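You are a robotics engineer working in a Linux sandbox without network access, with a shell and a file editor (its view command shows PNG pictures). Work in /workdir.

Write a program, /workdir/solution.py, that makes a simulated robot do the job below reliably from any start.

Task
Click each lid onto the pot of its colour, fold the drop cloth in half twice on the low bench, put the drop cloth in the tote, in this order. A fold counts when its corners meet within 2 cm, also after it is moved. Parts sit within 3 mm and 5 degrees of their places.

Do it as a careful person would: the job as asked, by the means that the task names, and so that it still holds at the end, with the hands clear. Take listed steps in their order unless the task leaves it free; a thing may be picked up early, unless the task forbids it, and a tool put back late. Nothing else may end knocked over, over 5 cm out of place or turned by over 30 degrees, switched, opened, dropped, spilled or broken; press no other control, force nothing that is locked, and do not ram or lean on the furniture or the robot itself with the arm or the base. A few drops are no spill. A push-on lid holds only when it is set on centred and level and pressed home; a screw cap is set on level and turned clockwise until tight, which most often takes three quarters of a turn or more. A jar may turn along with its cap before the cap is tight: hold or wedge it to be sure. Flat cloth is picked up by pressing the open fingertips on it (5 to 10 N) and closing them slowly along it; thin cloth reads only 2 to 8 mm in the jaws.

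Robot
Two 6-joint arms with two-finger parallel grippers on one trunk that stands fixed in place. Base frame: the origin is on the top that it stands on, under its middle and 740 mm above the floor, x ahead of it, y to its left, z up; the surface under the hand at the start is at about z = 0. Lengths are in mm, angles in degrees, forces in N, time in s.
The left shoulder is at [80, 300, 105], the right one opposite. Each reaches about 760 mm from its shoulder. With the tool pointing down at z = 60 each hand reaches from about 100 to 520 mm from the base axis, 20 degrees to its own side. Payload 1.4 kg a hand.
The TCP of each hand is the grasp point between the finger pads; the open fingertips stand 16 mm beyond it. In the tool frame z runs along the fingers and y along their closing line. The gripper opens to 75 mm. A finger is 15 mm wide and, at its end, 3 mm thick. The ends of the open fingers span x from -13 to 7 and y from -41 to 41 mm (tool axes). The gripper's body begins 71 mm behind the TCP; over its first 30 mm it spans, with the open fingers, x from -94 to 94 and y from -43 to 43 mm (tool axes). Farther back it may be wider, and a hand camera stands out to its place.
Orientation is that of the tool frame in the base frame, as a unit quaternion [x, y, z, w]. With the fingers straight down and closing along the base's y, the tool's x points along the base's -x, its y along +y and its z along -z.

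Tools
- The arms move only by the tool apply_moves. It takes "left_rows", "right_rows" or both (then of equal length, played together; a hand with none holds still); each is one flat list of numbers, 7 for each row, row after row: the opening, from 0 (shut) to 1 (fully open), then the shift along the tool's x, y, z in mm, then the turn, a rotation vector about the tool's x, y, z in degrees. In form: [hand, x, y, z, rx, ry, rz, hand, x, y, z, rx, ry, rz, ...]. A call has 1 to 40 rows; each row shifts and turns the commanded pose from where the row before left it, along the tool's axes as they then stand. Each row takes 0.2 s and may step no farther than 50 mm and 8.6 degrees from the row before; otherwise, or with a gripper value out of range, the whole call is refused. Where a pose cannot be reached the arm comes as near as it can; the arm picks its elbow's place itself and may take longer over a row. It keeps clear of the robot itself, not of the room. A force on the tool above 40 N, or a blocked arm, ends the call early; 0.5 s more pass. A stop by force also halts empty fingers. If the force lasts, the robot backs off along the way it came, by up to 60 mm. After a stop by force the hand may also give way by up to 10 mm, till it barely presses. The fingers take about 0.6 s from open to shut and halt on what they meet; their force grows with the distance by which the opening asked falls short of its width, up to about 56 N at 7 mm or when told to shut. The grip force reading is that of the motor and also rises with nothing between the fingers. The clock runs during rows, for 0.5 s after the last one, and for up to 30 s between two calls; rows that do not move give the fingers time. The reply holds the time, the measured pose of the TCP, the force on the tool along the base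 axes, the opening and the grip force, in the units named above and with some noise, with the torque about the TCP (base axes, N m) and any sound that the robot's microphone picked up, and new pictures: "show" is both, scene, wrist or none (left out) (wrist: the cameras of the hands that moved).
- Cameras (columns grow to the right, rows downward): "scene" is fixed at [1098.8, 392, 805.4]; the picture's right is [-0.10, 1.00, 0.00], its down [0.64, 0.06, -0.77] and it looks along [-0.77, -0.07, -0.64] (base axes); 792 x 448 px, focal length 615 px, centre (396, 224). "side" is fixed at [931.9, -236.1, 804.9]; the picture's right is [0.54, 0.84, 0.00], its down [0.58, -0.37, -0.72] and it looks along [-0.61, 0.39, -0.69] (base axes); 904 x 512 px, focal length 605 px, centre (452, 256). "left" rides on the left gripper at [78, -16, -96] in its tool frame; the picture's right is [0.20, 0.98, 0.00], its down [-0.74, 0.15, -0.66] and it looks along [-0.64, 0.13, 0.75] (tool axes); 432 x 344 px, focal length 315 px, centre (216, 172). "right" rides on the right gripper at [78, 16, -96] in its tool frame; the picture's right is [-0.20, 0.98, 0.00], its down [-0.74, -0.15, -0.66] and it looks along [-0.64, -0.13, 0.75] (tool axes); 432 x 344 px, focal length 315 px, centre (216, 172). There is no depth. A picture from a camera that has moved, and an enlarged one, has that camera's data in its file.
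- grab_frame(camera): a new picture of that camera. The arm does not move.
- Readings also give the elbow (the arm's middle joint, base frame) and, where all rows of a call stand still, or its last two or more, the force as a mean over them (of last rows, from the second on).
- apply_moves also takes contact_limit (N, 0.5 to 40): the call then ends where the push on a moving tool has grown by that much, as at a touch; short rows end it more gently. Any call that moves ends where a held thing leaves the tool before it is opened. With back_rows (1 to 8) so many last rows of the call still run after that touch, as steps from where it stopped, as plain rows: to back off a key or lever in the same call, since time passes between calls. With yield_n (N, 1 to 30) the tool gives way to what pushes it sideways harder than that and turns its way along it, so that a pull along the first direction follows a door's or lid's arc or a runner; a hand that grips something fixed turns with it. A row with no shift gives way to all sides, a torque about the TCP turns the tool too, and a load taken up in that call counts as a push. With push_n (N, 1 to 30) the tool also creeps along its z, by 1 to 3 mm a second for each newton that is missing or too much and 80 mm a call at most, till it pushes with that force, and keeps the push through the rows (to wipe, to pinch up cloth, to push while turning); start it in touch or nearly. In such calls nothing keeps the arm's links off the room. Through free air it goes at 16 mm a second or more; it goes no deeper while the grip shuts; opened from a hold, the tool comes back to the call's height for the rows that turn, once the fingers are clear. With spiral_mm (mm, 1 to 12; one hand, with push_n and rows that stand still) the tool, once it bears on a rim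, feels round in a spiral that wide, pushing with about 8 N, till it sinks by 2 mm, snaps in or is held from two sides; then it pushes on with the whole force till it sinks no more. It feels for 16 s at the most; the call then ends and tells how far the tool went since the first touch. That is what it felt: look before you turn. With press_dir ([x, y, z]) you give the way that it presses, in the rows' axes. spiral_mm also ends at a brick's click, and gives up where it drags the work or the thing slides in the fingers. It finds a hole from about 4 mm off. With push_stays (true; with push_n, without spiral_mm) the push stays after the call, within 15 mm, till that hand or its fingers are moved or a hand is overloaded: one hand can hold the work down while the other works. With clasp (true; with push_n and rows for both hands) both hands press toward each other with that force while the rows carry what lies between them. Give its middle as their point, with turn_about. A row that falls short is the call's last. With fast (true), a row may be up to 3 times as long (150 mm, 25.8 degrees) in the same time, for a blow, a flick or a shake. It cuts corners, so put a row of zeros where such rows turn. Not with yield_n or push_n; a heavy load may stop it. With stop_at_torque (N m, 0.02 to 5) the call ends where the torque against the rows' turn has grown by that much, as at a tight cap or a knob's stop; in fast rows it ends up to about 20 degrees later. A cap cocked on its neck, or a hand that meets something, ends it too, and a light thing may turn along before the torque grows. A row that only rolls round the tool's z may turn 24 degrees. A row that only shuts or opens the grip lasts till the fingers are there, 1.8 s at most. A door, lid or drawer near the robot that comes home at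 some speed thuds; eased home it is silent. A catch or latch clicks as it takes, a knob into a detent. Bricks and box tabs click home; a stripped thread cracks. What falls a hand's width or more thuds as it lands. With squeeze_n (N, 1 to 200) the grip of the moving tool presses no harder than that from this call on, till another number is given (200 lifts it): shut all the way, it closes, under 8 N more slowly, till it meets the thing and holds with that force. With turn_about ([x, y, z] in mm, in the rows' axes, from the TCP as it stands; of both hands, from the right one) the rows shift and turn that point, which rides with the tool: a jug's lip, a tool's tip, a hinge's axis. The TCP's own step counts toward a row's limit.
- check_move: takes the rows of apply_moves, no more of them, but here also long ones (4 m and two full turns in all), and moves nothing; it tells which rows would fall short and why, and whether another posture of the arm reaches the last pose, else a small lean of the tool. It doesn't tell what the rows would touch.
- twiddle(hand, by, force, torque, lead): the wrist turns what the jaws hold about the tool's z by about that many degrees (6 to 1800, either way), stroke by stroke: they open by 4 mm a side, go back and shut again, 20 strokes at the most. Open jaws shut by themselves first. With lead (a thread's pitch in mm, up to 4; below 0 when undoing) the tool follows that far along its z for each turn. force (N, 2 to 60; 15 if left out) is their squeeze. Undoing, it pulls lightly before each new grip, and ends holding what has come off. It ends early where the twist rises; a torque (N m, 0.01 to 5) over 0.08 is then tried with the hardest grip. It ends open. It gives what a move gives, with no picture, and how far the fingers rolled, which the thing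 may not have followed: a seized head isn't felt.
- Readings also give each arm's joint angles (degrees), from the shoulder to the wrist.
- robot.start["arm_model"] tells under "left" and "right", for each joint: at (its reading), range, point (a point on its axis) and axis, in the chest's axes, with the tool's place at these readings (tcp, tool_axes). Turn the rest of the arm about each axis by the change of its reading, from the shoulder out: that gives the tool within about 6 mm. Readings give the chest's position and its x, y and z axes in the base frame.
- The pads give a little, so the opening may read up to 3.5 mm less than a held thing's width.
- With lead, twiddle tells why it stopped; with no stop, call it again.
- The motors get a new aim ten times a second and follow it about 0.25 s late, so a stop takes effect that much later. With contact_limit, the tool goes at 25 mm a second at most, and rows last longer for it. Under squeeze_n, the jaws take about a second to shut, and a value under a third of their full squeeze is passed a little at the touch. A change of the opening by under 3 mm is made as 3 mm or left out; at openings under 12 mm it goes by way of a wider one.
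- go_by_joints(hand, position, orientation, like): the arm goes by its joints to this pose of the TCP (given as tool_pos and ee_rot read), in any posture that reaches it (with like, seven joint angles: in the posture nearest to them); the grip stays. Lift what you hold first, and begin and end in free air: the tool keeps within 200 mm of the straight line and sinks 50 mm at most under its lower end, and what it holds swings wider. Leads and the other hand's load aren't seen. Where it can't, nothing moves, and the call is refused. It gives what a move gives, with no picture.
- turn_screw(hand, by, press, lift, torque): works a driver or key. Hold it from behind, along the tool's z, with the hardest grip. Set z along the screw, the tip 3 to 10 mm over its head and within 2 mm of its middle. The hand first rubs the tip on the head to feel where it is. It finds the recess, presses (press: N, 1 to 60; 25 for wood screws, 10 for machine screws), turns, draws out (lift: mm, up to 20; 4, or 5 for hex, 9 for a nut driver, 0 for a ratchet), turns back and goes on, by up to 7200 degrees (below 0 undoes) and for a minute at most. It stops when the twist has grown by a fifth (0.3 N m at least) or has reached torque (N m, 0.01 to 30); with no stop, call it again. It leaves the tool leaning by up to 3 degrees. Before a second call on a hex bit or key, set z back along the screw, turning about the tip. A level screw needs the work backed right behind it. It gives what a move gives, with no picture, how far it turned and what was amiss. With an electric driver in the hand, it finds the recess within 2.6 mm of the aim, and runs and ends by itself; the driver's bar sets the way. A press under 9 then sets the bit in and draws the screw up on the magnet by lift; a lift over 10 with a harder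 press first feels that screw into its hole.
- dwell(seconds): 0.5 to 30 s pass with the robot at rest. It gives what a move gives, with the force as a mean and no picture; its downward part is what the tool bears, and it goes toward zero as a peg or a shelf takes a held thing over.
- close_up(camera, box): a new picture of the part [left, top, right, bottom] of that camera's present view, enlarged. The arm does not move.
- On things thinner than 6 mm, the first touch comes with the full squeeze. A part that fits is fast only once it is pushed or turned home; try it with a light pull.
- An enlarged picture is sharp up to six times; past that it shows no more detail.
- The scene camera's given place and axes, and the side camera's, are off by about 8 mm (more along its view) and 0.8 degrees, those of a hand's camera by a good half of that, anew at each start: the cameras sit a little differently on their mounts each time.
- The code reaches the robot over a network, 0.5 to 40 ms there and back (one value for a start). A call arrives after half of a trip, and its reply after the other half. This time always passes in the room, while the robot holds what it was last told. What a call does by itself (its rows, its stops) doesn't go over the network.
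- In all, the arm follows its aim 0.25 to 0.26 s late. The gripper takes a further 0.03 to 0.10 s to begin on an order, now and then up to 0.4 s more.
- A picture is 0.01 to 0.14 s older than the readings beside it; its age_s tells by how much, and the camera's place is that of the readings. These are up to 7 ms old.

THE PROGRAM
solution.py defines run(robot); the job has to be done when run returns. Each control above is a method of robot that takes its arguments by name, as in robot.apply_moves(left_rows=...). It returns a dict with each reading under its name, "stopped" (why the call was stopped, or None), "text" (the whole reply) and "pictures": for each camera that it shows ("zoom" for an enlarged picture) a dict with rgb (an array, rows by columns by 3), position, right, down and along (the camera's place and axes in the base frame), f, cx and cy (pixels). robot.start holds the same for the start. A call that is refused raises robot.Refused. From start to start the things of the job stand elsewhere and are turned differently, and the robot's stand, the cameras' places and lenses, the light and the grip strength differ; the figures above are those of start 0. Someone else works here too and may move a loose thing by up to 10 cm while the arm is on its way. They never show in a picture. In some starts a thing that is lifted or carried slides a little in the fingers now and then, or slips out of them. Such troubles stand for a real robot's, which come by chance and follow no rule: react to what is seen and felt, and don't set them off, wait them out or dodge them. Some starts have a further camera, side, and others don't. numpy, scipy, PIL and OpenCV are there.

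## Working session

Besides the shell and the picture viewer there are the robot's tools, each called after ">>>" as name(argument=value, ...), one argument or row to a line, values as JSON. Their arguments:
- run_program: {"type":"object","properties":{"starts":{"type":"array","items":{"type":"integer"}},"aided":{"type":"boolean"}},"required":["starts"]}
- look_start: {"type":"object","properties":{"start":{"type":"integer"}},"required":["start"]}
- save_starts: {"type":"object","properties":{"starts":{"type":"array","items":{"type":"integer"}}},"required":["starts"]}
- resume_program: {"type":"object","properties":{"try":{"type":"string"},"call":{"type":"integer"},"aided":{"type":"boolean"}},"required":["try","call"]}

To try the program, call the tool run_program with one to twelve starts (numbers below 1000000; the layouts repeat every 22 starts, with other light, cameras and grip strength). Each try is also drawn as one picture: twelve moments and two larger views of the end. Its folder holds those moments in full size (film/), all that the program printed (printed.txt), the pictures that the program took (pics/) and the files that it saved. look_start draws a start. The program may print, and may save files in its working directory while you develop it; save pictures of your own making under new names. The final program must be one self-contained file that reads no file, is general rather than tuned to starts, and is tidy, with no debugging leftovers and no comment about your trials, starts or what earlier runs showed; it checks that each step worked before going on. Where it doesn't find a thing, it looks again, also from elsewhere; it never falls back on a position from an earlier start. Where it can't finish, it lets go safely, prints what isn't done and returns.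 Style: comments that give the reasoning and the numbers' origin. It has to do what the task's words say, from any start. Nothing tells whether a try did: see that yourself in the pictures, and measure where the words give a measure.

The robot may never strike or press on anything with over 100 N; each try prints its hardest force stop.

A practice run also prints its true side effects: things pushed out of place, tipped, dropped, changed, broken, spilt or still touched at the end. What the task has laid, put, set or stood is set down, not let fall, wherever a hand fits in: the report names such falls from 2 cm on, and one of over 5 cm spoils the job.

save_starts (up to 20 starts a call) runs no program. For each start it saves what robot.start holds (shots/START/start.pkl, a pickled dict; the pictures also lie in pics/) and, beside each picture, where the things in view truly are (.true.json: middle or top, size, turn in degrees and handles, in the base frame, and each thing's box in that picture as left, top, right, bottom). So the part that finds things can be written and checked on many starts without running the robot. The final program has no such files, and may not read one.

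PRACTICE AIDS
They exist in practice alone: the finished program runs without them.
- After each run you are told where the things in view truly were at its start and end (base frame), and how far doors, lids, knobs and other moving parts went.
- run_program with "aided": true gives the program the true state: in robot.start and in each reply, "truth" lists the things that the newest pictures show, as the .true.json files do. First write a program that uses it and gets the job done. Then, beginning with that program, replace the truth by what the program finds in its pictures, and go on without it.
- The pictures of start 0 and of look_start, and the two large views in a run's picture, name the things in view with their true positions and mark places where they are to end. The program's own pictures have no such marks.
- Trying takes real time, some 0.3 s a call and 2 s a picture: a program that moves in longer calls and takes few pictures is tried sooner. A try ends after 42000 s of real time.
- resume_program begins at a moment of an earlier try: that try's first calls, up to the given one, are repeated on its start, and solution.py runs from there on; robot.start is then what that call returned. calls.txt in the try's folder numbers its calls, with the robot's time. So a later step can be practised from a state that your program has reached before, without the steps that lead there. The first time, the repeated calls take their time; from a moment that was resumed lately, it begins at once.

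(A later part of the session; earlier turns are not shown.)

```bash
cd /workdir; sed -n 330,614p src/i_fold.py | cut -c1-220
```

```text
        self.carry({arm: [tip] for arm, tip in tips(7).items()}, speed=50, rest=1)
        for arm, tip in tips(5).items():
            self.settle(arm, tip, 2, 3)
            note('placed', arm.name, arm.tip - tip, 'yaw off', wrap(yaw_of(arm.pose[1]) - lower[arm].inward - arm.hold.yaw) / DEG, 'inset', arm.hold.inset, 'lower', lower[arm])
            see(self, 'placed', arm, lower[arm])
        return lower

    def pat(self, corners):
        """A pinch leaves its corner curled up. The hands stroke it outward and down."""
        def move(speed, *stops):
            self.carry({arm: [c.place + self.floor + inset * along(c.inward) + up * UP for inset, up in stops]
                        for arm, c in corners.items()}, speed=speed, rest=1)

        self.set_jaws({arm: 14 for arm in corners}, 2)
        move(90, (46, 40), (44, 19))
        move(40, (20, 10), (14, 3))
        for arm in corners:
            self.bear(arm, -6 * UP)
            note('pat', arm.name, (arm.tip - corners[arm].place) @ turn(2, corners[arm].inward), self.reply[arm.name + '_force'])
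            self.bear(arm, 0 * UP, 2)
        move(90, (12, 20), (20, 45))
        self.set_jaws({arm: 45 for arm in corners})

    # -- checking the corners ---------------------------------------------------

    def measure_stack(self, arm, corner, layers):
        """A stack's corner as seen from above, with its top layer's if that shows."""
        self.set_jaws({arm: JAW})
        for distance, reach in ((220, 45), (340, 110), (220, 45)):
            shot = self.look_at(arm, corner.place + 20 * along(corner.inward), corner.inward,
                                self.drapes(35), distance, plumb=True)
            seen = shot and self.chart(shot, corner.place, reach + 80).stack(corner, reach)
            corner = seen or corner
            if seen and distance < 300:
                shot = self.enlarge(shot, box_corners(corner.place + 35 * along(corner.inward), [70, 70, 5]))
                chart = self.chart(shot, corner.place, 110, 0.5, layers * LAYER - 1)
                corner = chart.stack(corner, 15) or corner
                corner.top, corner.tips = chart.top_corner(corner), chart.tips(corner)
                corner.under, corner.height = corner.under[:0], 2 + 1.3 * layers
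                see(self, 'measured %s' % (None if corner.top is None else corner.top @ turn(2, corner.inward)), arm, corner, False)
                return corner
        return Corner(corner.place, corner.inward)

    def look_over(self, arm, lower, layers):
        """Measures a corner that has just been laid on the lower one. The hand still stands about as
        it did when it saw that one, so its camera tells where the covered corners lie."""
        chart = self.chart(self.hand_shot(arm), lower.place, 100, 0.6, LAYER)
        seen = chart.stack(lower, 40) or Corner(lower.place, lower.inward)
        see(self, 'over %s' % ((seen.place - lower.place) @ turn(2, lower.inward)), arm, lower, False)
        stack = self.measure_stack(arm, seen, layers)
        stack.cover(lower.place + lower.under - seen.place - chart.shift_of_tips(seen, stack.tips))
        note('gap', arm.name, stack.gap, 'spread', spread_of(stack.rest), 'known', ((stack.known - (0 if stack.top is None else stack.top)) @ turn(2, stack.inward))[:, :2].round().astype(int).tolist())
        return stack

    def begin_anew(self, why, arm=None, stack=None):
        """Gives up an attempt that has gone badly, if there is time for another. Hung by the top
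        corner of a stack, the cloth opens out soonest."""
        if self.reply["clock"] < PATIENCE - ATTEMPT:
            if stack:
                self.take_top(arm, stack)
                arm.hold.neat = True
                if self.stowed:
                    self.hoist(arm)
            raise Trouble(why)

    def fold_once(self):
        """Gives the two pairs of open corners."""
        if self.stowed:
            self.take_out()
        frame = self.plan_fold()
        for _ in range(3):
            self.take_short_edge()
            save(self, 'short')
            lower = self.double_over(frame, WIDTH, self.strain_at_edge, both_ways=True)
            if lower:
                width = self.change_ends(lower)
                save(self, 'nipped', width=width, frame=frame)
                lower = self.double_over(frame, width, self.strain_of_both_folds)
            if lower:
                break
        else:
            raise Trouble("the cloth's lower edge does not lie flat")
        return self.match_corners(lower)

    def match_corners(self, lower):
        """Lays the held corners on these, and checks that they meet."""
        far, near = self.far, self.near
        shifts = {far: self.beside(lower[far], AIM_FAR), near: self.beside(lower[near], AIM_NEAR)}
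        lower = self.lower_onto(lower, 2, shifts, drawn=True)
        self.let_go(self.arms, 45)
        self.pat({arm: Corner(corner.place + shifts[arm] / 2, corner.inward) for arm, corner in lower.items()})
        stacks = {arm: self.look_over(arm, lower[arm], 2) for arm in self.arms}
        see(self, 'patted')
        self.among(self.drapes(50), lambda: self.park(stacks[far].place[None], [far]))
        note('pairs', [spread_of(stacks[arm].pair) for arm in (near, far)])
        if spread_of(stacks[near].pair) > SPREAD_ALLOWED or spread_of(stacks[far].pair) > SPREAD_ALLOWED + 6:
            self.begin_anew("the first fold's corners do not meet", near, stacks[near])
        save(self, 'once', lower=stacks)
        return stacks

    # -- the second fold ------------------------------------------------------

    def upright(self, arm, tip, yaw, last, beside=None, fence=None):
        """The posture for the fingertips at this place and about this yaw that tilts the hand
        least, and keeps off the other arm's posture or behind a fence."""
        off, tilt, way = grid(np.arange(-45, 46, 15), np.arange(0, 61, 6), np.arange(0, 360, 20))
        tools = (from_rotvec(np.cross(along(way * DEG), UP) * tilt[:, None] * DEG)
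                 @ tool_axes(yaw + off * DEG))
        # Out of reach, the hand stays short of the place.
        for short in (0, 15, 30, 45, 60):
            q = arm.for_tip(tip - short * unit(at_height(tip - arm.base, 0)), tools)
            cost = (np.abs(off) / 5 + tilt / 8 + shortfall(arm.room_in_joints(q) / DEG, 14, 5) / 2
                    + np.nan_to_num(norm(q - last)) / (30 * DEG))
            if fence is not None:
                cost += shortfall(norm(fence) - self.bulge(arm, tools, fence, 10), 90, 40) / 8
            good = np.isfinite(cost)
            q, cost = q[good], cost[good]
            if good.any():
                cost += shortfall(self.clearance(arm, q, 30, touch=30), 20, 5) / 3
                if beside is not None:
                    cost += shortfall(self.gap_between(arm, q, beside), 35, 5) / 3
            if np.isfinite(cost).any():
                return q[cost.argmin()]
        raise Trouble(f"the {arm.name} hand finds no room over the cloth")

    def turn_over(self, side, stops, speed=100):
        """Takes the held side through its stops: the far and the near hand's places, and how much
        of the turn is done. A nip stays untwisted if its hand makes a quarter turn on the way."""
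        far, near = self.far, self.near
        postures = {arm: [arm.q] for arm in (far, near)}
        for far_tip, near_tip, turned in stops:
            yaws = {arm: self.inward(arm, side) + 2 * turned * (side.yaw - self.inward(arm, side))
                    - side.side * np.pi / 2 for arm in postures}
            postures[far].append(self.upright(far, far_tip, yaws[far], postures[far][-1],
                                              fence=near_tip - far_tip))
            postures[near].append(self.upright(near, near_tip, yaws[near], postures[near][-1],
                                               beside=postures[far][-1]))
        paths = {arm: through(postures[arm], 10) for arm in postures}
        note('turn', stops[-1], 'gap', self.gap_between(far, paths[far], paths[near]).min(), [np.arccos(-a.forward(paths[a][9::10])[1][:, 2, 2]) / DEG for a in paths])
        if not self.follow(paths, speed, rest=1):
            raise Trouble(f"the cloth was not carried through: {self.stop}")

    def turn_side(self, side, stops):
        """The same for stops that are given from the side's frame."""
        self.turn_over(side, [(side(ahead, inset, up), side(ahead, HALF_LONG - inset, up), turned)
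                              for ahead, inset, up, turned in stops])

    def take_side(self, side, stack):
        """Nips the far side's two corners: the open ones first, since the other pinch draws at
        the cloth and could part them. Gives the side's frame as seen."""
        far, near, pinch = self.far, self.near, nip(2, -side.side)
        corners = {arm: self.corner_of(arm, side, HALF_LONG) for arm in self.arms}
        between = nip(2, -side.side, stack.pair.mean(0) - 2.5 * along(stack.inward))
        seen = self.take_stack(near, corners[near], between, whole=True, spread=15)
        corners[far].place += seen.place - corners[near].place
        corners[near], place = seen, pinch.place(corners[far])
        tool = self.plan_touch(far, place, corners[far].inward + pinch.yaw, spread=25,
                               opening=pinch.opening, alone=True)
        aside = self.upright(near, between.place(seen) + 14 * UP, yaw_of(near.pose[1]), near.q,
                             beside=far.for_tip(place + 20 * UP, tool))
        self.follow({near: joint_line(near.q, aside)}, 80)
        corners[far] = self.take_stack(far, corners[far], pinch, spread=25)
        side, width = self.frame_of(corners)
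        return Frames(side(0, (width - HALF_LONG) / 2), side.yaw, side.side)

    def find_stacks(self, side):
        """The hands creep down their arc while their cameras find the lower side's corners."""
        edge, found = Frames(side(DRAGGED), side.yaw + np.pi, -side.side), {}
        for stop in ARC_DOWN:
            self.turn_side(Frames(edge.origin, side.yaw, side.side), [stop])
            for arm in self.arms:
                expected = self.corner_of(arm, edge, HALF_LONG)
                seen = self.chart(self.hand_shot(arm), expected.place, 110, 1.0).stack(expected, 45)
                if seen:
                    found[arm] = seen
            if found:
                edge.origin = edge.origin + np.mean([
                    corner.place - self.corner_of(arm, edge, HALF_LONG).place for arm, corner in found.items()], 0)
            see(self, 'creep')
        return {arm: found.get(arm) or self.corner_of(arm, edge, HALF_LONG) for arm in self.arms}

    def fold_again(self, stacks):
        """Gives the corners of the side where the two halves meet."""
        side = self.take_side(self.side_of(self.frame_of(stacks)[0]), stacks[self.far])
        see(self, 'side')
        self.turn_side(side, SIDE_WAY)
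        see(self, 'dragged')
        self.turn_side(Frames(side(DRAGGED), side.yaw, side.side), ARC_OVER)
        lower = self.find_stacks(side)
        stack = self.end_fold(lower, stacks[self.near].pair)
        see(self, 'laid')
        save(self, 'twice', lower={**lower, self.near: stack})
        lower[self.near] = self.match_stack(self.near, stack)[0]
        return lower

    def end_fold(self, lower, pair):
        """Lays the held side on this one, which has that pair of open corners. Gives their stack."""
        far, near = self.far, self.near
        # The open corners matter most, so the hands go by them.
        edge, width = self.frame_of(lower)
        edge.origin = edge(0, width - HALF_LONG)
        self.turn_side(edge, ARC_END)
        # The far hand lets go first, so that the side is never taut between the two.
        far.wish = far.pose[1]
        self.carry({far: [edge(-20, 20, 14)]}, speed=50, rest=1)
        self.lift_off([far])
        self.carry({far: [at_height(far.tip, 110)]})
        self.among(self.drapes(50), lambda: self.park(lower[far].place[None], [far]))
        self.follow({near: joint_line(near.q, self.upright(near, near.tip, yaw_of(near.pose[1]), near.q))}, 80)
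        near.wish = near.pose[1]
        if near.opening < TWO_LAYERS:
            self.begin_anew("a corner of the cloth has slipped out of the fingers")
        near.hold.inset[1] *= -1  # the nip has turned over
        # From a little farther in, the held corners do not hide the lower ones.
        self.carry({near: [lower[near].place + 46 * along(lower[near].inward) + 21 * UP]}, speed=50, rest=1)
        chart = self.chart_below(near, lower[near], 80, 20)
        corner = chart.stack(lower[near], 20) or lower[near]
        corner.under = pair + chart.shift_of_tips(corner, pair) - self.beside(corner, CREEP)
        self.lower_onto({near: corner}, 5, {near: corner.under.mean(0) + self.beside(corner, AIM_AGAIN)})
        self.lift_off([near])
        see(self, 'let', near, corner)
        self.pat({near: Corner(corner.place + corner.under.mean(0), corner.inward)})
        return self.look_over(near, corner, 4)

    def look_under(self, arm, stack, back):
        """Folds the held top of a stack so far back. Gives the rest, with all its corners as covered ones."""
        inward, apex = along(stack.inward), stack.place + self.floor
        self.carry({arm: [arm.tip + back * (0.2 * inward + 0.3 * UP), apex + back * (inward + 0.55 * UP)]},
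                   speed=80, rest=1)
        shot = self.enlarge(self.hand_shot(arm), box_corners(apex + 25 * inward, [60, 60, 5]))
        chart = self.chart(shot, apex, 110, 0.5, LAYER)
        chart.hide(arm.tip - 18 * inward, inward)
        rest = chart.stack(stack, 30) or Corner(stack.place, stack.inward)
        rest.top, rest.tips = chart.top_corner(rest), chart.tips(rest)
        # With a layer gone, each edge of the outline has stayed or moved inward.
        rest.cover(stack.under[:2] - np.maximum((rest.place - stack.place) @ rest.edges.T, 0) @ rest.edges)
        rest.under = rest.known
        note('rest spread', spread_of(rest.under), 'known', (rest.under @ turn(2, rest.inward))[:, :2].round().astype(int).tolist())
        see(self, 'under %s' % (None if rest.top is None else rest.top @ turn(2, rest.inward)), arm, rest, False)
        return rest

    def lay_top_again(self, arm, stack, lowest=None):
        """Lifts the top of a stack and lays it on the middle of the other corners. Gives the stack."""
        seen = self.take_top(arm, stack, lowest)
        # A layer that only rides on the held one would flop over if it were lifted high.
        rest = self.look_under(arm, seen, 90 if lowest is None else 58)
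        shift = middle_of(rest.under) - 3 * (lowest is not None) * along(rest.inward)
        self.lower_onto({arm: rest}, 4, {arm: shift})
        self.let_go([arm], 45)
        self.pat({arm: Corner(rest.place + shift, rest.inward)})
        return self.look_over(arm, rest, 4)

    def match_stack(self, arm, stack):
        """Moves the upper ones of the four open corners till all meet. Gives the stack, and whether they do."""
        # On the bench, and while moves are left, some room is kept for the errors still to come.
        for spare in (0, 0) if self.stowed else (1.5, 1.5, 1, 0):
            loose = spread_of(stack.rest) > SPREAD_ALLOWED - spare
            if not loose and stack.gap < GAP_ALLOWED - spare:
                break
            # An outermost corner that is far from the two lowest is the third layer's.
            outermost = stack.tips[(stack.tips @ along(stack.inward)).argmin()]
            third = loose and not self.stowed and norm(stack.under[:2] - outermost).min() > 7
            note('match', 'loose', loose, 'third', third, 'gap', stack.gap)
            if not third and (stack.gap < GAP_ALLOWED - spare or spread_of(stack.rest) > SPREAD_ALLOWED + 8):
                break
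            try:
                stack = self.lay_top_again(arm, stack, outermost if third else None)
            except Trouble:
                if arm.hold:
                    raise
                break
            see(self, 'squared')
        meet = spread_of(stack.rest) < SPREAD_ALLOWED and stack.gap < GAP_ALLOWED
        if not meet:
            self.begin_anew("the cloth's corners do not meet", arm, stack)
        return stack, meet

    def lift_off(self, arms):
        """Opens the jaws just enough for the cloth to drop out, and draws the hands straight up."""
        self.set_jaws({arm: 20 for arm in arms}, 2)
        for arm in arms:
            arm.hold = None
            arm.wish = arm.pose[1]
        self.carry({arm: [arm.tip + 45 * UP] for arm in arms}, speed=80)
        self.set_jaws({arm: 45 for arm in arms})
```

```bash
cd /workdir; cat src/j_stow.py src/z_run.py | cut -c1-200; ls -la /tmp/mock.txt; ps aux | grep mock | head
```

```text
# ----------------------------------------------------------------------------
# Stowing: only one arm reaches into the tote. Hung from one hand the layers would fan out,
# so the hand drags the cloth over the rim, where friction keeps them together. It leads the
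# cloth by the corner where both folds meet: the rim would part the layers of an open edge.
# ----------------------------------------------------------------------------

# A packet is the frame of the folded cloth's middle. Its leading corner lies at -QUARTER.
QUARTER = np.array([WIDTH / 4, HALF_LONG / 2])
HITCH = 175.0  # dragged, the cloth turns like a trailer of this length
SWING = 72 * DEG  # pulled more sideways than this, it would fold over
# The fingertips' way from the tote's middle: toward its far wall, along it, and up. It enters at
# one end and swings the cloth round toward the other, till its long side lies along the tote's.
# A lower hand would draw the tote along.
WAY_IN = np.array([(-150, -95, 105), (-60, -95, 115), (25, -85, 110)])
WAY_ROUND = np.array([(75, -48, 90), (96, 40, 70), (88, 116, 30)])
STOWED = (32, 32)  # where that leaves the cloth's middle


def trail(tip, tail, stops):
    """Where the cloth's tail is at each of the hand's next stops."""
    tails = []
    for stop in stops:
        for tip in np.linspace(tip, stop, 10):
            tail = tip + HITCH * unit(at_height(tail - tip, 0))
        tails.append(tail)
    return np.array(tails)


class Stower(Folder):
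    def packet_of(self, lower):
        frame, width = self.frame_of(lower)
        return Frames(frame(-QUARTER[0], width / 2), frame.yaw, frame.side)

    @staticmethod
    def packet_corner(packet, side):
        """The leading corner (-1) or the open ones (1)."""
        return Corner(packet(*side * QUARTER), packet.yaw + packet.side * np.pi / 4 + np.pi * (side > 0))

    def tote_frame(self, side):
        """The tote's middle, with the way ahead to its far long wall."""
        ahead = self.tote.axes[:, 1] * np.sign(self.tote.axes[:, 1] @ (self.tote.place - self.middle))
        return Frames(at_height(self.tote.place, 0), heading(ahead), side)

    # -- lining the cloth up with the tote --------------------------------------

    def find_packet(self, expected):
        """The folded cloth as the fixed cameras show it, about there."""
        self.among(self.drapes(50), lambda: self.park(square_round(expected.origin, 120, 60, 0)))
        charts = [self.chart(shot, expected.origin, 270, 2.5, 2 * LAYER)
                  for shot in self.fixed_shots(box_corners(expected.origin, [250, 250, 5]))]
        ahead, across, turned = grid(*[np.arange(-100, 101, 5)] * 2, np.arange(-81, 82, 3) * DEG)
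        packets = Frames(expected(ahead, across), expected.yaw + turned, expected.side)
        pairs = [(QUARTER * (out + at * out[::-1]) - 9 * out, QUARTER * (out + at * out[::-1]) + 9 * out)
                 for out in RING[::12, :2] for at in np.linspace(-0.8, 0.8, 7)]
        fits = outline_fits(charts, packets, pairs)
        best = fits > fits.max() - 1
        note('packet', fits.max(), best.sum(), packets.origin[best].mean(0), packets.yaw[best].mean() / DEG, 'expected', expected.origin, expected.yaw / DEG)
        if fits.max() < 9:
            return expected
        return Frames(packets.origin[best].mean(0), packets.yaw[best].mean(), expected.side)

    def shove(self, packet):
        """Slides and turns the cloth so that its leading corner points to the tote and is easy to take.
        Gives about where it lies then, or None if it is better left alone."""
        x, y, share = grid(*[np.arange(-200, 201, 25)] * 2, np.array([0, 0.5, 0.75, 1]))
        shifts = np.c_[x, y, 0 * x]
        middles, entry = packet.origin + shifts, self.tote_frame(packet.side)(*WAY_IN[1])
        off = wrap(heading(entry - middles) - heading(packet(*-QUARTER) - packet.origin))
        corners = self.packet_corner(Frames(middles, packet.yaw + share * off, packet.side), -1)
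        moved, reach = shifts.any(1) | (share > 0), norm((middles - self.near.base)[:, :2])
        cost = (self.strain_at_bench(self.stower, hitch(1).place(corners), corners.inward + np.pi / 2,
                                     15, True, 41, alone=True)[0] / 2
                + shortfall(self.room(middles, 30), norm(QUARTER) + 25, 0) / 4
                + np.abs((1 - share) * off) / (12 * DEG) + norm(shifts) / 40
                + moved * (3 + shortfall(reach, 270, 0) / 10 + shortfall(-reach, -430, -2000) / 10))
        note('room', cost[~moved], cost.min(), shifts[cost.argmin()], share[cost.argmin()], off[cost.argmin()] / DEG)
        self.set_jaws({self.near: 55})
        for k in np.argsort(cost)[:60]:
            if not moved[k]:
                break
            if self.slide(self.near, packet.origin + LAYER * UP, shifts[k], 12, cloth=self.drapes(35),
                          twist=share[k] * off[k]):
                see(self, 'shoved')
                # Unless both fingertips bear alike, the cloth lags behind their turn.
                return Frames(middles[k], packet.yaw + 0.7 * share[k] * off[k], packet.side)
        return None

    def line_up(self, packet):
        packet = self.find_packet(packet)
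        for _ in range(3):
            shoved = self.shove(packet)
            if not shoved:
                break
            packet = self.find_packet(shoved)
        return packet

    def way_to_tote(self, tip, tail, tote):
        """The hand's stops, round the cloth till that trails behind it, and on over the rim."""
        stops = [at_height(tip, 15)]
        for goal in WAY_IN:
            while tote.measure(stops[-1])[0] < goal[0] - 25 and len(stops) < 30:
                pull = heading(stops[-1] - tail)
                swing = np.clip(wrap(heading(tote(*goal) - stops[-1]) - pull), -SWING, SWING)
                tip = stops[-1] + 50 * along(pull + swing)
                tail = tip + HITCH * unit(at_height(tail - tip, 0))
                stops.append(at_height(tip, np.clip(150 - self.from_tote(tip), 28, goal[2])))
        return np.array(stops)

    def leading_side(self, corner, tote):
        """The side from which to nip this corner, so that the way winds the wrist up less."""
        tail = corner.place + HITCH * along(corner.inward)
        stops = self.way_to_tote(corner.place, tail, tote)
        rolls = heading(trail(corner.place, tail, stops) - stops) - heading(stops - self.stower.base)
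        return min((-1, 1), key=lambda side: np.abs(wrap(rolls + side * np.pi / 2)).max())

    # -- over the rim -----------------------------------------------------------

    def drag(self, arm, stops, tail):
        """Leads the cloth through these stops. The hand turns along with the cloth, whose tail
        is at first in this place. Gives where it is then."""
        postures = [arm.q]
        for stop, tail in zip(stops, trail(arm.tip, tail, stops)):
            postures.append(self.upright(arm, stop, heading(tail - stop) + arm.hold.yaw, postures[-1]))
        note('clear', self.clearance(arm, through(postures, 12), touch=30).min())
        if not self.follow({arm: through(postures, 12)}, 90, rest=1):
            raise Trouble(f"the cloth was not carried through: {self.stop}")
        see(self, 'stow')
        return tail

    def cloth_on_rim(self):
        """How long a part of the tote's rim shows its colour to no fixed camera."""
        tote, middle = self.tote, Tote.HALF - Tote.WALL / 2
        turning = np.array([(1, 1), (-1, 1), (-1, -1), (1, -1), (1, 1)]) * middle
        rim = tote.place + np.c_[through(turning, 25), np.full(100, Tote.HEIGHT)] @ tote.axes.T
        seen, blue = np.zeros((2, 100), bool)
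        for shot in self.fixed_shots(box_corners(tote.place + 30 * UP, [220, 200, 30])):
            keep(self, shot, 'rim')
            near = rim[:, None] + np.vstack([4 * RING[::12], 9 * RING[::12], -8 * UP])
            seen |= shot.sees(rim)
            blue |= shot.sees(rim) & (shot.sample(shot.scores["blue"], near).max(1) > 0.4)
        note('rim', seen.sum(), np.flatnonzero(seen & ~blue))
        return (seen & ~blue).mean() * 4 * middle.sum()

    def stow(self, lower):
        """Puts the folded cloth in the tote, and sees that its corners still meet. Gives what is amiss."""
        self.look_for_tote()
        arm, packet = self.stower, self.line_up(self.find_packet(self.packet_of(lower)))
        corner, tote = self.packet_corner(packet, -1), self.tote_frame(packet.side)
        corner = self.take_stack(arm, corner, hitch(self.leading_side(corner, tote)), spread=20)
        see(self, 'scooped')
        tail = arm.tip + HITCH * along(corner.inward)
        stops = self.way_to_tote(arm.tip, tail, tote)
        note('way', np.array(stops).round().tolist())
        tail = self.drag(arm, stops, tail)
        self.find_tote(self.tote.place)
        tail = self.drag(arm, self.tote_frame(packet.side)(*WAY_ROUND.T), tail)
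        # Raising the hand draws the cloth's tail in.
        for up in (130, 170):
            if self.cloth_on_rim() <= 25:
                break
            self.drag(arm, [at_height(arm.tip, up), arm.tip], tail)
        self.lift_off([arm])
        self.stowed = True
        self.carry({arm: [at_height(arm.tip - 30 * unit(at_height(arm.tip - arm.base, 0)), 130)]})
        save(self, 'in', packet=packet)
        self.look_for_tote()
        see(self, 'stowed')
        tote = self.tote_frame(packet.side)
        stack = self.measure_stack(arm, self.packet_corner(Frames(tote(*STOWED), tote.yaw + np.pi, tote.side), 1), 4)
        note('tote gap', stack.gap, 'spread', spread_of(stack.rest), (stack.known @ turn(2, stack.inward))[:, :2].round().astype(int).tolist())
        meet = self.match_stack(arm, stack)[1]
        self.look_for_tote()
        see(self, 'end')
        if self.cloth_on_rim() > 25:
            self.begin_anew("the cloth hangs over the tote's rim")
            return ["the cloth hangs over the tote's rim"]
        return [] if meet else ["the cloth's corners are not seen to meet"]


# ----------------------------------------------------------------------------
# The job
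# ----------------------------------------------------------------------------

def put_cloth_away(worker):
    """Gives what could not be done. After a setback the cloth is taken up as it lies."""
    for attempt in itertools.count(1):
        try:
            if not any(arm.hold for arm in worker.arms):
                worker.look_for_tote()
            return worker.stow(worker.fold_again(worker.fold_once()))
        except SETBACKS as trouble:
            note('TROUBLE', trouble, '' if isinstance(trouble, Trouble) else traceback.format_exc())
            see(worker, 'trouble')
            last = worker.reply["clock"] > PATIENCE or attempt > 60
            with suppress(*SETBACKS):
                worker.regroup(last)
            if last:
                return [f"the cloth is not folded and stowed: {trouble}"]


def do_job(worker):
    """Gives what could not be done."""
    for _ in range(3):
        with suppress(*SETBACKS):
            worker.survey()
            break
    else:
        return ["the whole job, since the cameras do not find the pots"]
    undone = worker.fit_lids()
    save(worker, 'lids')
    return undone + put_cloth_away(worker)


def run(robot):
    undone = do_job(Stower(robot))
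    print("Not done: " + "; ".join(undone) if undone else "Done.")
-rw-r--r-- 1 agent agent 0 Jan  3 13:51 /tmp/mock.txt
agent     4838  0.0  0.0   4320  2668 ?        S    13:52   0:00 grep mock
```

```bash
cd /workdir; cat > /tmp/p.py <<'E'
from sub import *
sub('i_fold.py','ARC_END = ((-26, 22, 22, 1),)\n','')
sub('i_fold.py','''        self.turn_side(edge, ARC_END)
        # The far hand lets go first, so that the side is never taut between the two.
        far.wish = far.pose[1]
        self.carry({far: [edge(-20, 20, 14)]}, speed=50, rest=1)
''','''        # The far hand lets go first, so that the side is never taut between the two. It goes 18 mm
        # too far out, since the cloth that it has gathered does not spread again.
        self.turn_over(edge, [(edge(-30, 12, 24), edge(-30, HALF_LONG - 31, 23), 1)])
        far.wish = far.pose[1]
        self.carry({far: [edge(-28, 4, 14)]}, speed=50, rest=1)
''')
E
PYTHONPATH=. python3 /tmp/p.py; grep -n "ARC_END" src/*; sleep 45; cut -c1-170 /tmp/mock.txt | tail -60; ps aux | grep mock.py | head -2
```

```text
tail [270.  84.   0.] Corner([130. -56.] in 60 angle 90 straight 1.00 hems [3. 3.]) ahead -191.24355652979355 length 582.494635168428
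tail [290. 144.   0.] Corner([150. 280.] in -30 angle 90 straight 1.00 hems [3. 3.]) ahead -189.2435565296259 length 582.494635168428
tail [290. 144.   0.] Corner([150. 280.] in -30 angle 90 straight 1.00 hems [3. 3.]) ahead -189.2435565296259 length 582.494635168428
gap left 2.9999999999999996 spread 0.0 known [[-1, 0], [0, 0], [-3, 0], [-3, 0]]
gap right 2.9999999999999996 spread 0.0 known [[-1, 0], [0, 0], [-3, 0], [-3, 0]]
pairs [np.float64(0.0), np.float64(0.0)]
behind 898.3408 of 6522
gap left 20.0 spread 1.7677669529663527 known [[-19, -1], [-19, -1], [0, 0], [-20, 0], [-20, 0]]
match loose False third False gap 20.0
rest spread 3.0 known [[1, -1], [1, -1], [3, 0], [0, 0], [0, 0]]
gap left 3.0 spread 2.999999999999989 known [[-2, -1], [-2, -1], [0, 0], [-3, 0], [-3, 0], [0, 0], [-3, 0], [-3, 0]]
packet 5.17657372687343 18 [358. 229.   0.] 63.33333333333336 expected [391. 129.   0.] 70.00000000000001
packet 5.17657372687343 18 [358. 229.   0.] 63.33333333333336 expected [391. 129.   0.] 70.00000000000001
room [16.] 3.125 [0 0 0] 1.0 134.05501749397132
slide [0 0 0] cost 2.8651567721106925 270 5 0
slid [-11.  11. -28.] [0. 0. 0.]
packet 5.729772765849321 4 [354. 219.   0.] 241.08851224577995 expected [391. 129.   0.] 163.83851224577992
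room [4.] 3.125 [0 0 0] 1.0 40.21650524819142
slide [0 0 0] cost 2.391504874504342 310 5 0
slid [ -6.   6. -22.] [0. 0. 0.]
packet 5.292890314738033 12 [313. 175.   0.] 186.49006591951394 expected [391. 129.   0.] 191.9900659195139
room [1.] 1.130412631204784 [0 0 0] 0.0 12.064951574457407
way [[432.0, 243.0, 15.0], [447.0, 291.0, 28.0], [461.0, 339.0, 28.0], [476.0, 387.0, 40.0], [490.0, 435.0, 82.0], [505.0, 483.0, 105.0], [489.0, 530.
clear 27.601105509433687
clear 15.160802037977671
rim 82 []
tote gap 2.9999999999999996 spread 0.0 [[3, 0], [0, 0], [0, 0]]
rim 100 []
103_start3 [] clock 1092 cpu 83
agent     4863  0.0  0.0   4320  2628 ?        S    13:53   0:00 grep mock.py
```

```bash
cd /workdir; cat dev/mock_more.py | cut -c1-200 | head -70; grep -n "def regroup" -A42 src/*.py | cut -d- -f3- | cut -c1-170; grep -n "SETBACKS" src/a_core.py src/b_motion.py
```

```text
import itertools
_tops=itertools.chain([3,3,20,3,3,3,3,25,3,3,25,3,3,25,3],itertools.repeat(3))
_tc=Chart.top_corner
def tc(s,o): _tc(s,o);return next(_tops)*along(o.inward)
Chart.top_corner=tc
def fp(s,e): _fp(s,e);return e
_fp=Stower.find_packet;Stower.find_packet=fp
lib.ATTEMPT=-1000
src/h_spread.py:299:    def regroup(self, last):
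        """After a setback the newer hold is kept for the next attempt, but not for many."""
        for arm in self.arms:
            if arm.opening < 0.4:
                arm.hold = None
        for arm in (arm for arm in self.by_age() if arm.hold):
            arm.hold.setbacks += 1
            if last or self.other(arm).hold or arm.hold.setbacks > 1 + arm.hold.neat:
                self.put_down(arm)

    # -- the cloth as it lies ---------------------------------------------------

    def find_cloth(self):
        """The places on the bench that the cloth covers."""
        field = square_round(self.middle, 300, 60, 0)
        self.among([Layer(100)], lambda: self.park(field[self.room(field) > 0]))
        shots = self.fixed_shots(box_corners(self.middle + 30 * UP, [300, 400, 30]))
        places = cloth_places([self.chart(shot, self.middle, 440, 3) for shot in shots])
        centre = places.mean(0) if len(places) > 200 else self.middle
        radial = heading(centre - self.near.base)
        self.set_jaws({self.near: JAW})
        shots += [self.look_at(self.near, centre, radial + off * DEG, [Layer(100)], 460)
                  for off in (-60, 60)]
        return cloth_places([self.chart(shot, centre, 340, 2.5) for shot in shots if shot])

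    def ends_for(self, arm, places):
        """The ends of this patch of cloth that the hand can take, the best first, with their
        costs. A thin end that sticks out is likely a single layer close to a corner."""
        centre, options = places.mean(0), []
        for way in RING[::2]:
            end = outermost(places, way)
            place = end.place + 20 * along(end.inward)
            # Behind the heap an end may be only its top; the end last held has led nowhere.
            cost = ((norm(places - end.place) < 70).sum() / 40 - norm(end.place - centre) / 20
                    + 3 * way @ unit(centre - arm.base) + shortfall(self.room(place), 40, 15)
                    + shortfall(norm(end.place - arm.dropped), 130, 0) / 3
                    + self.strain_at_bench(arm, place, end.inward, opening=60, **ANY_SCOOP)[0][0] / 4)
            options.append((cost, end))
        ends = []
        for cost, end in sorted(options, key=lambda option: option[0]):
            if cost < np.inf and all(norm(end.place - other.place) > 110 for _, other in ends):
                ends.append((cost, end))
        return ends
src/a_core.py:25:SETBACKS = (Trouble, ValueError, IndexError, cv2.error)
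```

```bash
cd /workdir; sed -n 330,613p src/h_spread.py | cut -c1-200
```

```text
            place = end.place + 20 * along(end.inward)
            # Behind the heap an end may be only its top; the end last held has led nowhere.
            cost = ((norm(places - end.place) < 70).sum() / 40 - norm(end.place - centre) / 20
                    + 3 * way @ unit(centre - arm.base) + shortfall(self.room(place), 40, 15)
                    + shortfall(norm(end.place - arm.dropped), 130, 0) / 3
                    + self.strain_at_bench(arm, place, end.inward, opening=60, **ANY_SCOOP)[0][0] / 4)
            options.append((cost, end))
        ends = []
        for cost, end in sorted(options, key=lambda option: option[0]):
            if cost < np.inf and all(norm(end.place - other.place) > 110 for _, other in ends):
                ends.append((cost, end))
        return ends

    def take_any_end(self):
        """A hand takes a flat corner, or else some end; the near hand if it can."""
        places = self.find_cloth()
        if len(places) < 400:
            return self.take_out()
        for arm in sorted(self.arms, key=lambda arm: norm(arm.base - places.mean(0)) - 60 * (arm is self.near)):
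            ends = [end for _, end in self.ends_for(arm, places)]
            if ends:
                self.among([Layer(100)], lambda: self.park(places[::200], [self.other(arm)]))
            if self.take_corner(arm, [end.place for end in ends[:4]]):
                return
            for end in ends[:3]:
                with suppress(Trouble):
                    return self.take_end(arm, self.look_for_end(arm, end, 40) or end)
        self.take_out()

    def take_out(self):
        """Lifts the cloth out of the tote, by the middle of what shows there."""
        arm, middle = self.stower, at_height(self.tote.place, 0)
        yaw, pinch = heading(middle - arm.base), Pinch(0, 60, 0, shift=LAYER * UP)
        self.stowed = True
        try:
            self.set_jaws({arm: JAW})
            shot = self.look_at(arm, middle, yaw, self.drapes(70), 380) or self.hand_shot(arm)
            chart = self.chart(shot, middle, 190, 3)
            depth = cv2.distanceTransform((chart.cloth > 0.5).astype(np.uint8), cv2.DIST_L2, 3)
            if depth.max() * chart.step < 15:
                raise Trouble("no end of the cloth is to be had")
            spot = Corner(chart.places.reshape(-1, 3)[depth.argmax()], yaw)
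            if not self.close_on(arm, spot, pinch, self.approach(arm, spot, pinch, **ANY_SCOOP)[0]):
                raise Trouble("the fingers missed the cloth")
        finally:
            self.stowed = False
        self.hoist(arm)

    def hoist(self, arm):
        """Straight up and then a little toward the arm, the cloth does not draw the tote along."""
        self.stowed = False
        nearer = arm.tip - 40 * unit(at_height(arm.tip - arm.base, 0))
        self.carry({arm: [at_height(arm.tip, 300), at_height(nearer, 500)]})

    def find_end(self, chart, near, inward, reach):
        """The cloth's end that points against this heading: a flat corner, or just its tip."""
        places = cloth_places([chart])
        places = places[norm(places - near) < reach + 35]
        if len(places) * chart.step ** 2 < 300:
            return None
        tip = outermost(places, -along(inward))
        flat = [c for c in chart.corners(tip.place, 100, inward, 96 * DEG) if c.flat]
        return min(flat, key=lambda corner: norm(corner.place - tip.place), default=tip)

    def look_for_end(self, arm, expected, reach):
        """Follows the cloth's end with the camera, till it is in the middle of the view."""
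        self.set_jaws({arm: JAW})
        end, place = None, expected.place
        for _ in range(3):
            shot = self.look_at(arm, place, expected.inward, self.drapes(60), 300)
            end = shot and self.find_end(self.chart(shot, place, 190), place, expected.inward, reach)
            if not end or norm(end.place - place) < 50 or norm(end.place - expected.place) > 150:
                break
            place = end.place
        return end

    # -- the tail: the lowest point of hanging cloth is at or near a corner -----

    def plan_tail(self, holder, taker, length):
        def lying(f):
            return sum(shortfall(self.room(f(ahead)), 80, least) for ahead, least
                       in ((-60, 10), (0, 45), (150, -20))) / 10

        def holding(f):
            return (self.strain_aloft(holder, f(-70, 0, length + 20))
                    + self.strain_aloft(holder, f(240, 0, length - 190))
                    + np.abs(wrap(f.yaw - heading(f(0) - taker.base))) / (15 * DEG)
                    + shortfall(-norm(f(0) - at_height(taker.base, 0)), -480, -580) / 10)

        def taking(f):
            return sum(self.strain_at_bench(taker, f(ahead), f.yaw)[0] for ahead in (-30, 60)) / 2

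        return cheapest(self.frames(np.arange(-90, 91, 15)), lying, holding, taking)

    def take_tail(self, holder):
        """Hangs the cloth from one hand and drags its tail onto the bench for the other. Gives
        about how much cloth is between them."""
        taker = self.other(holder)
        length = DIAGONAL - 40 if holder.hold.neat else 480 if holder.opening < 3.3 else 380
        for _ in range(3):
            frame = self.plan_tail(holder, taker, length)
            self.among(self.drapes(100), lambda: self.park(frame(0)[None], [taker]))
            self.carry({holder: [holder.tip + 50 * UP, frame(-70, 0, min(length + 100, 570))]}, speed=220)
            self.shake(np.cross(UP, unit(at_height(holder.tip - holder.base, 0))))
            self.carry({holder: [frame(-70, 0, length + 20)]}, rest=8)
            self.carry({holder: [frame(90, 0, length - 75), frame(240, 0, length - 190)]}, speed=130)
            end = self.look_for_end(taker, Corner(frame(0), frame.yaw), 150)
            # A tail that has not touched the bench shows beyond the hand, or not at all.
            ahead = (end.place - frame(0)) @ along(frame.yaw) if end else 170
            length = np.clip(length - min(ahead, 170), 280, DIAGONAL)
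            note('tail', frame(0), end, 'ahead', ahead, 'length', length)
            if ahead < 110:
                with suppress(Trouble):
                    self.take_end(taker, end)
                    return length
        raise Trouble("the cloth's tail is not to be had")

    # -- two hands ------------------------------------------------------------

    def stretch(self, least):
        """Takes the hands apart in the air till the cloth holds them back, and shakes it out.
        Gives their distance."""
        far, near = self.far, self.near
        # Between the arms, and ahead enough for both to be at ease.
        frame = Frames(np.array([380, near.side * (250 - least) / 3, ALOFT]), 0.0, near.side)
        goals = {far: frame(0), near: frame(0, least)}
        wishes = {arm: tool_axes(heading(goal - arm.base)) for arm, goal in goals.items()}
        # If the far hand has taken its corner from under the near arm, one goes aside first.
        for leader in (None, near, far):
            ways = {arm: [arm.tip + 60 * UP * (arm.tip[2] < 400)
                          + (goal - arm.tip) * ([0.6, 0.6, 0.12] if arm is leader else 0.12), goal]
                    for arm, goal in goals.items()}
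            if self.gap_between(far, *self.paths_for(ways, wishes).values()).min() > 5:
                break
        self.carry(ways, wishes, speed=200, rest=1)
        self.shake(along(0.0))
        span = norm(near.tip - far.tip)
        while span < DIAGONAL:
            self.carry({near: [near.tip + frame(0, 24) - frame(0)]}, speed=90, rest=1)
            gain, span = norm(near.tip - far.tip) - span, norm(near.tip - far.tip)
            if gain < 13:
                break
        self.carry({near: [near.tip + frame(0, -50) - frame(0)]})
        self.shake(along(0.0))
        return span

    def shake(self, way):
        """Swings the cloth to and fro near its own pace of about once a second. That throws
        off a flap that hangs over the held edge."""
        beats, aims = np.array([1, 0, -1, 0] * 3 + [0] * 4), {}
        for arm in (arm for arm in self.arms if arm.hold):
            strokes = {0: np.zeros(6)}
            for beat in (1, -1):
                q = arm.q
                for reach in np.arange(1, 6) * 22:
                    farther = posture(arm, arm.tip + beat * reach * way, arm.pose[1], q)
                    if np.abs(farther - arm.q).max() > 28 * DEG or not self.is_free(arm, farther)[0]:
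                        break
                    q = farther
                strokes[beat] = q - arm.q
            aims[arm] = [arm.aim + strokes[beat] for beat in beats]
            note('shake', arm.name, [int(norm(arm.forward(arm.q + strokes[b])[0] - arm.pose[0])) for b in (1, -1)])
        self.send(aims, fast=True)
        if any(arm.opening < 0.4 for arm in aims):
            raise Trouble("the cloth has slipped out")

    def plan_flap(self, taker, holds, inward):
        """The origin is where the corner comes to lie; inward is its bisector in the frame."""
        def lying(f):
            clear = sum(shortfall(self.room(f(*at)), wanted, least) for at, wanted, least in (
                ((-90, 0), 40, 5), ((0, 0), 90, 45), ((80, -70), 40, -10), ((80, 70), 40, -10)))
            # Where it hangs at first, the cloth has to keep off the trunk and the arms' feet.
            line = np.linspace(*(across for across, _ in holds.values()), 3)
            return (clear + sum(shortfall(f(FLAP_WAY[0][0], at)[:, 0], 190, 110)
                                + shortfall(self.from_front(f(200, at)), 50, -np.inf) / 4 for at in line)) / 8

        def holding(f):
            return sum(self.strain_aloft(arm, f(ahead, across, max(up + rise, 50)))
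                       for arm, (across, up) in holds.items() for ahead, rise in FLAP_WAY
                       ) + shortfall(-norm(f(0) - at_height(taker.base, 0)), -460, -580) / 12

        def taking(f):
            return sum(self.strain_at_bench(taker, f(*at), f.yaw + f.side * inward + np.pi / 2, 15, True, 41)[0]
                       for at in ((-30, 0), (45, 40), (45, -40))) / 3

        return cheapest(self.frames(np.arange(-40, 41, 10)), lying, holding, taking)

    def way_to_rest(self, arm, frame, across):
        """Lays the hand's end of the cloth down beyond the flap, if need be on pots or tote."""
        ahead, share, up = grid(np.arange(120, 301, 20), [1, 0.85, 0.7, 0.55], [50, 105, 140])
        places = frame(ahead, share * across, up)
        cost = (self.strain_aloft(arm, places) + up / 30 + 10 * (1 - share)
                + np.abs(ahead - 110 - 0.5 * arm.tip[2]) / 25
                + shortfall(self.from_front(places), 60, -np.inf) / 8
                + np.where(up < 100, shortfall(self.room(places), 60, 30) / 8, 0))
        place = places[cost.argmin()]
        high = max(place[2], min(arm.tip[2], 105))
        stops = [at_height(place, high), place]
        return [at_height(arm.tip, high), *stops] if arm.tip[2] < high - 20 else stops

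    def regrip(self, taker, holds, inward, wanted):
        """Drags a hanging corner onto the bench, where it lies flat; one hand lets go and takes
        it. holds: how far across and up from that corner each hand is. Tells whether the corner
        that it has got is the wanted one."""
        frame = self.plan_flap(taker, holds, inward)
        (back, high), (ahead, low) = FLAP_WAY
        above = np.clip(ALOFT - max(up for _, up in holds.values()), high, high + 50)
        self.carry({arm: [frame(back, across, up + above)] for arm, (across, up) in holds.items()},
                   speed=200, rest=2, ease=GENTLY)
        self.carry({arm: [frame(back + 1, across, up + high), frame(ahead, across, max(up + low, 50))]
                    for arm, (across, up) in holds.items()}, speed=170)
        self.carry({arm: self.way_to_rest(arm, frame, across) for arm, (across, _) in holds.items()
                    if arm is taker or arm.tip[2] > 230})
        see(self, 'flaps')
        self.let_go([taker])
        way = 1 if taker is self.near else -1
        places = [frame(-25), frame(80, -70 * way), frame(0, 110 * way), frame(-90, -50 * way),
                  frame(60, 210 * way)]
        corner = self.take_corner(taker, places, lambda corner: wanted(corner, frame))
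        if not corner:
            raise Trouble("no corner of the cloth lies flat")
        note('landed', frame.measure(corner.place), wanted(corner, frame))
        return wanted(corner, frame)

    def take_flap(self, taker, span):
        """The hands hold about a diagonal. One changes to the corner that a short edge joins to
        the other's. Raising the taker lifts the other corners off the bench, and brings the far
        hand nearer."""
        keeper, way = self.other(taker), 1 if taker is self.near else -1
        angle = np.arccos(np.clip(SHORT / (span + 30), SHORT / DIAGONAL, 0.77))
        tilt, length = (8 if taker is self.near else 20) * DEG, SHORT - 25  # a round ridge
        holds = {keeper: length * np.array([-way * np.cos(angle - tilt), np.sin(angle - tilt)])}
        holds[taker] = holds[keeper] + (span - 25) * np.array([way * np.cos(tilt), np.sin(tilt)])
        self.regrip(taker, holds, way * (angle - tilt - 45 * DEG), lambda corner, _: (
            norm(corner.place - taker.dropped) > 110 and norm(corner.place - keeper.tip) < SHORT + 25))

    def take_lower_corner(self, taker, span):
        """The hands hold a short edge. A fit one changes to the corner at the end of its long
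        edge. Laid down, that one shows its other face, so the new hold is fit as well."""
        way = 1 if taker is self.far else -1
        holds = {taker: (0, LONG - 11), self.other(taker): (way * max(span - 15, 230), LONG - 11)}
        meant = self.regrip(taker, holds, way * 45 * DEG,
                            lambda corner, frame: norm(corner.place - frame(20)) < 130)
        taker.hold.fit = meant

    def leave_hanging(self, arm):
        """Lowers this hand's end of the cloth toward where it will hang from the other, and lets go."""
        keeper = self.other(arm)
        way = arm.tip - keeper.tip
        self.carry({arm: [keeper.tip + 0.7 * way - min(0.7 * norm(way), 250) * UP]})
        self.let_go([arm])

    def take_short_edge(self):
        """From the cloth as it lies or is held to its hanging untwisted by a short edge. The hands
        change corners in turn; their span tells each time what they have got."""
        if not any(arm.hold for arm in self.arms):
            self.take_any_end()
            see(self, 'end')
        flapped = False
        for _ in range(12):
            older, newer = self.by_age()
            if older.hold:
                least = np.clip(norm(older.tip - newer.tip) - 50, 250, 420)
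            else:
                least = np.clip(self.take_tail(newer) - 130, 230, 450)
                older, newer = newer, older
                see(self, 'tail %d' % least)
            span = self.stretch(least)
            short = span < SHORT + 50
            if flapped:
                newer.hold.fit = short
                older.hold.fit &= span > SHORT - 25  # else it has some cloth folded in
            see(self, 'span %d' % span)
            fit = [arm for arm in self.arms if short and arm.hold.fit]
            flapped = span > 400 and not flapped
            if len(fit) == 2:
                return
            if fit:
                self.take_lower_corner(fit[0], span)
            elif flapped:
                self.take_flap(older, span)
            else:
                self.leave_hanging(older)
        raise Trouble("the cloth does not open out")
```

```bash
cd /workdir; ls dev | tr '\n' ' '; echo; cat dev/ly2.py | head -40; cat exp/util.py | head -80 | cut -c1-200; cat exp/lab_two.py | head -40 | cut -c1-200
```

```text
__pycache__ an1.py an10.py an11.py an2.py an3.py an4.py an5.py an6.py an7.py an8.py an9.py at.py bd.py bl.py cam.py cc.py cd.py ch.py cm.py cn.py crop.py cs.pkl cs.py cv.py cv2s.py d1.py d2.py d3.py d4.py d5.py dbg.py devtools.py e.sh eb.py es.sh ev.py f.sh flaps.py folds.pkl gaps.py gr.py half.py hc.py holds.py hv.py kept.py ki.py kin.py kl.py ks.py ks2.py land.py lay.py layouts.pkl lc.py lib.py lidt.py low.py low2.py low3.py lw.py ly.py ly10.py ly11.py ly12.py ly13.py ly14.py ly2.py ly3.py ly4.py ly5.py ly6.py ly7.py ly8.py ly9.py mock.py mock2.py mock_more.py ms.py mv.py n.sh nf.py nt.sh off.py ov.py ov.sh pics.py pinches.py pk.py pl.py pl10.py pl11.py pl12.py pl2.py pl3.py pl4.py pl5.py pl6.py pl7.py pl8.py pl9.py pnp.pkl pots0.py pt.py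 pv.py replay.py rob.py rp.py sh1.py st.py stk.pkl stk.py stt.py stv.py t1.py t2.py tc.py tm.py tp.py tq.py tr.py trail.py tv.py tv2.py tw.py two.py tz.py v1.py v2.py v3.py v4.py v5.py v6.py zc.py zf.py zh.py zl.py 
import re,glob,sys,numpy as np
for f in sorted(glob.glob('/workdir/runs/'+sys.argv[1]+'*/notes.txt')):
    L=open(f).read().split('\n');name=f.split('/')[-2][9:]
    order=None;out=[]
    for i,l in enumerate(L):
        m=re.search(r'## (\w+) t=(\d+) (\[\[.*?\]\])',l)
        if m:
            c=np.array(eval(m[3]));tag=m[1]
            if tag=='patted': pat=c;ip=i;order=None
            if tag=='dragged':
                up=np.argsort(c[:,2]);low=sorted(up[:2],key=lambda k:pat[k,2]);hi=sorted(up[2:],key=lambda k:-pat[k,2]);order=low+hi
                print('==',name,m[2],'order',np.array(order))
                for l2 in L[ip:i]:
                    h=re.search(r'# (shut) (\w+) tip \[(.*?)\] o ([\d.]+) (\{.+\})',l2)
                    if h: d=eval(h[5]);s=1 if h[2]=='left' else -1;print('  ',l2.split(':')[0],'nip',(np.array(h[3].split(),float)*[1,s,1]).round().astype(int),h[4],*['L%d(%d,%d,%d)'%(j+1,d[k][0],s*d[k][1],d[k][2]) for j,k in enumerate(order) if k in d])
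            if tag in('end','trouble'): order=None
            if tag=='stowed': print('   -- tote')
        h=re.search(r'# (placed|let|measured|shut|under)(.*) (\w+) tip \[(.*?)\] o ([\d.]+) (\{.+\})',l)
        if h and order and re.search(sys.argv[2],h[1]):
            d=eval(h[6]);tip=(np.array(h[4].split(),float)*[1,s,1]).round().astype(int)
            t=re.search(r'\[(.*)\]',h[2]);t=(np.array(t[1].split(),float)*[1,s,1]).round().astype(int)[:2] if t else None
            print('  ',l.split(':')[0],h[1][:5],*((tip,h[5]) if h[1] in('placed','shut') else (t,)),*['L%d(%d,%d,%d)'%(j+1,d[k][0],s*d[k][1],d[k][2]) for j,k in enumerate(order) if k in d])
CLOSE=[True]
def V(*a): return np.array(a,float)
def truth_corners(m): return np.array([t for t in m.robot.truth if t['name']=='drop cloth'][0]['own_corners'])
def see(m,text,arm=None,corner=None,shoot=True):
    if arm:
        if not (m.robot.truth and CLOSE[0]): return
        if shoot: keep(m,m.hand_shot(arm),text)
        c=truth_corners(m);R=turn(2,corner.inward);ks=np.flatnonzero(norm(c-corner.place)<70)
        return note('  #',text,arm.name,'tip',(arm.tip-corner.place)@R,'o',arm.opening,{int(k):((c[k]-corner.place)@R).round().astype(int).tolist() for k in ks})
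    if not m.robot.truth: return note('##',text,'t=%.0f'%m.reply['clock'])
    t=[]
    for s in m.fixed_shots():
        keep(m,s,text);t=[t for t in m.robot.truth if t['name']=='drop cloth'] or t
    if not t: note('##',text,'not in view');return
    c=np.array(t[0]['own_corners'])
    note('##',text,'t=%.0f'%m.reply['clock'],c.astype(int).tolist(),'sides',norm(c-np.roll(c,-1,0)).astype(int),[(a.name[0],int(norm(c-a.tip).argmin()),int(norm(c-a.tip).min()),a.opening,'F' if a.hold
PERM=[0,1,2,3]
def once19(robot):
    m=load(robot,'085_start19',Stower,'short');m.take(robot.start)
    for a in m.arms:
        a.wound=np.zeros(6);a.push=np.zeros(3);a.hold=None;a.grip=min(1,a.opening/JAW);m.reset_aim(a);a.wish=a.pose[1]
    return m,{m.near:Corner(V(378,391,1),-72*DEG),m.far:Corner(V(221.3,70.7,1),17*DEG)}
_see=see
def see(m,text,arm=None,corner=None,shoot=True):
    _see(m,text,arm,corner,shoot)
    t=[t for t in m.robot.truth if t['name']=='drop cloth']
    if t and not arm:
        c=truth_corners(m)[PERM];d=c[:,None]-c;o=np.array(t[0]['corners']);e=o[np.abs(norm(o-c[0])-250).argmin()]-c[0];R=turn(2,heading(e)+np.pi/2)
        note('  ## L2 L3 L4',((c[[3,2,1]]-c[0])@R).round().astype(int).tolist(),'MAX %.0f'%norm(d).max(),'top',t[0]['top_z'],'tip',((m.near.tip-c[0])@R).round(),'outline',((o-c[0])@R).round().astype(i
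```

```bash
cd /workdir; cat > dev/jd.py <<'E'
import re,glob,sys,numpy as np
for f in sorted(glob.glob('/workdir/runs/1[01]*/notes.txt')):
    L=open(f).read().split('\n');name=f.split('/')[-2]
    cur=None
    for l in L:
        m=re.search(r'## (side|dragged|creep|laid) t=(\d+) (\[\[.*?\]\]).*?(\[\(.*\)\])?$',l)
        if not m: continue
        c=np.array(eval(m[3]))
        hs=re.findall(r"\('([lr])', (\d), (\d+), ([\d.]+)",l)
        hs=[h for h in hs if int(h[2])<70]
        if m[1]=='side': cur=[]
        if cur is None: continue
        if m[1]=='laid':
            d=np.linalg.norm(c[:,None]-c,axis=-1)
            print(name,m[2],cur,'max',d.max().round(),np.sort(d.max(1)).round());cur=None
        else: cur.append(float(hs[0][3]) if hs else None)
E
python3 dev/jd.py | cut -c1-150 | tail -50
```

```text
112_start19 561 [2.2, 2.2, 2.2, 2.2, 2.2] max 29.0 [23. 25. 29. 29.]
114_start19 690 [1.9, 1.9, 1.9, 1.5, 1.5] max 148.0 [140. 144. 148. 148.]
116_start46 1814 [2.0, 2.0, 2.0, 2.0, 2.0] max 31.0 [23. 30. 31. 31.]
116_start47 978 [2.2, 2.2, 2.2, 2.2, 2.2] max 17.0 [12. 15. 17. 17.]
116_start49 882 [2.2, 2.2, 2.2, 2.2, 2.2] max 16.0 [13. 14. 16. 16.]
116_start51 1969 [2.2, 2.2, 2.0, 2.0, 2.0] max 22.0 [15. 19. 22. 22.]
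116_start52 1302 [2.9, 2.9, 2.9, 2.9, 2.9] max 20.0 [13. 18. 20. 20.]
116_start55 1185 [2.5, 2.5, 2.5, 2.5, 2.5] max 25.0 [19. 21. 25. 25.]
116_start55 2114 [2.2, 2.2, 2.2, 2.2, 2.2] max 33.0 [25. 27. 33. 33.]
116_start57 709 [3.2, 3.2, 3.2, 3.2, 3.2] max 27.0 [20. 23. 27. 27.]
116_start59 701 [2.1, 2.1, 2.0, 2.0, 2.0] max 31.0 [20. 28. 31. 31.]
116_start59 2169 [2.3, 2.3, 2.3, 2.2, 2.2] max 19.0 [16. 17. 19. 19.]
116_start63 1154 [2.4, 2.1, 1.8, 1.8, 1.8] max 223.0 [218. 222. 223. 223.]
```

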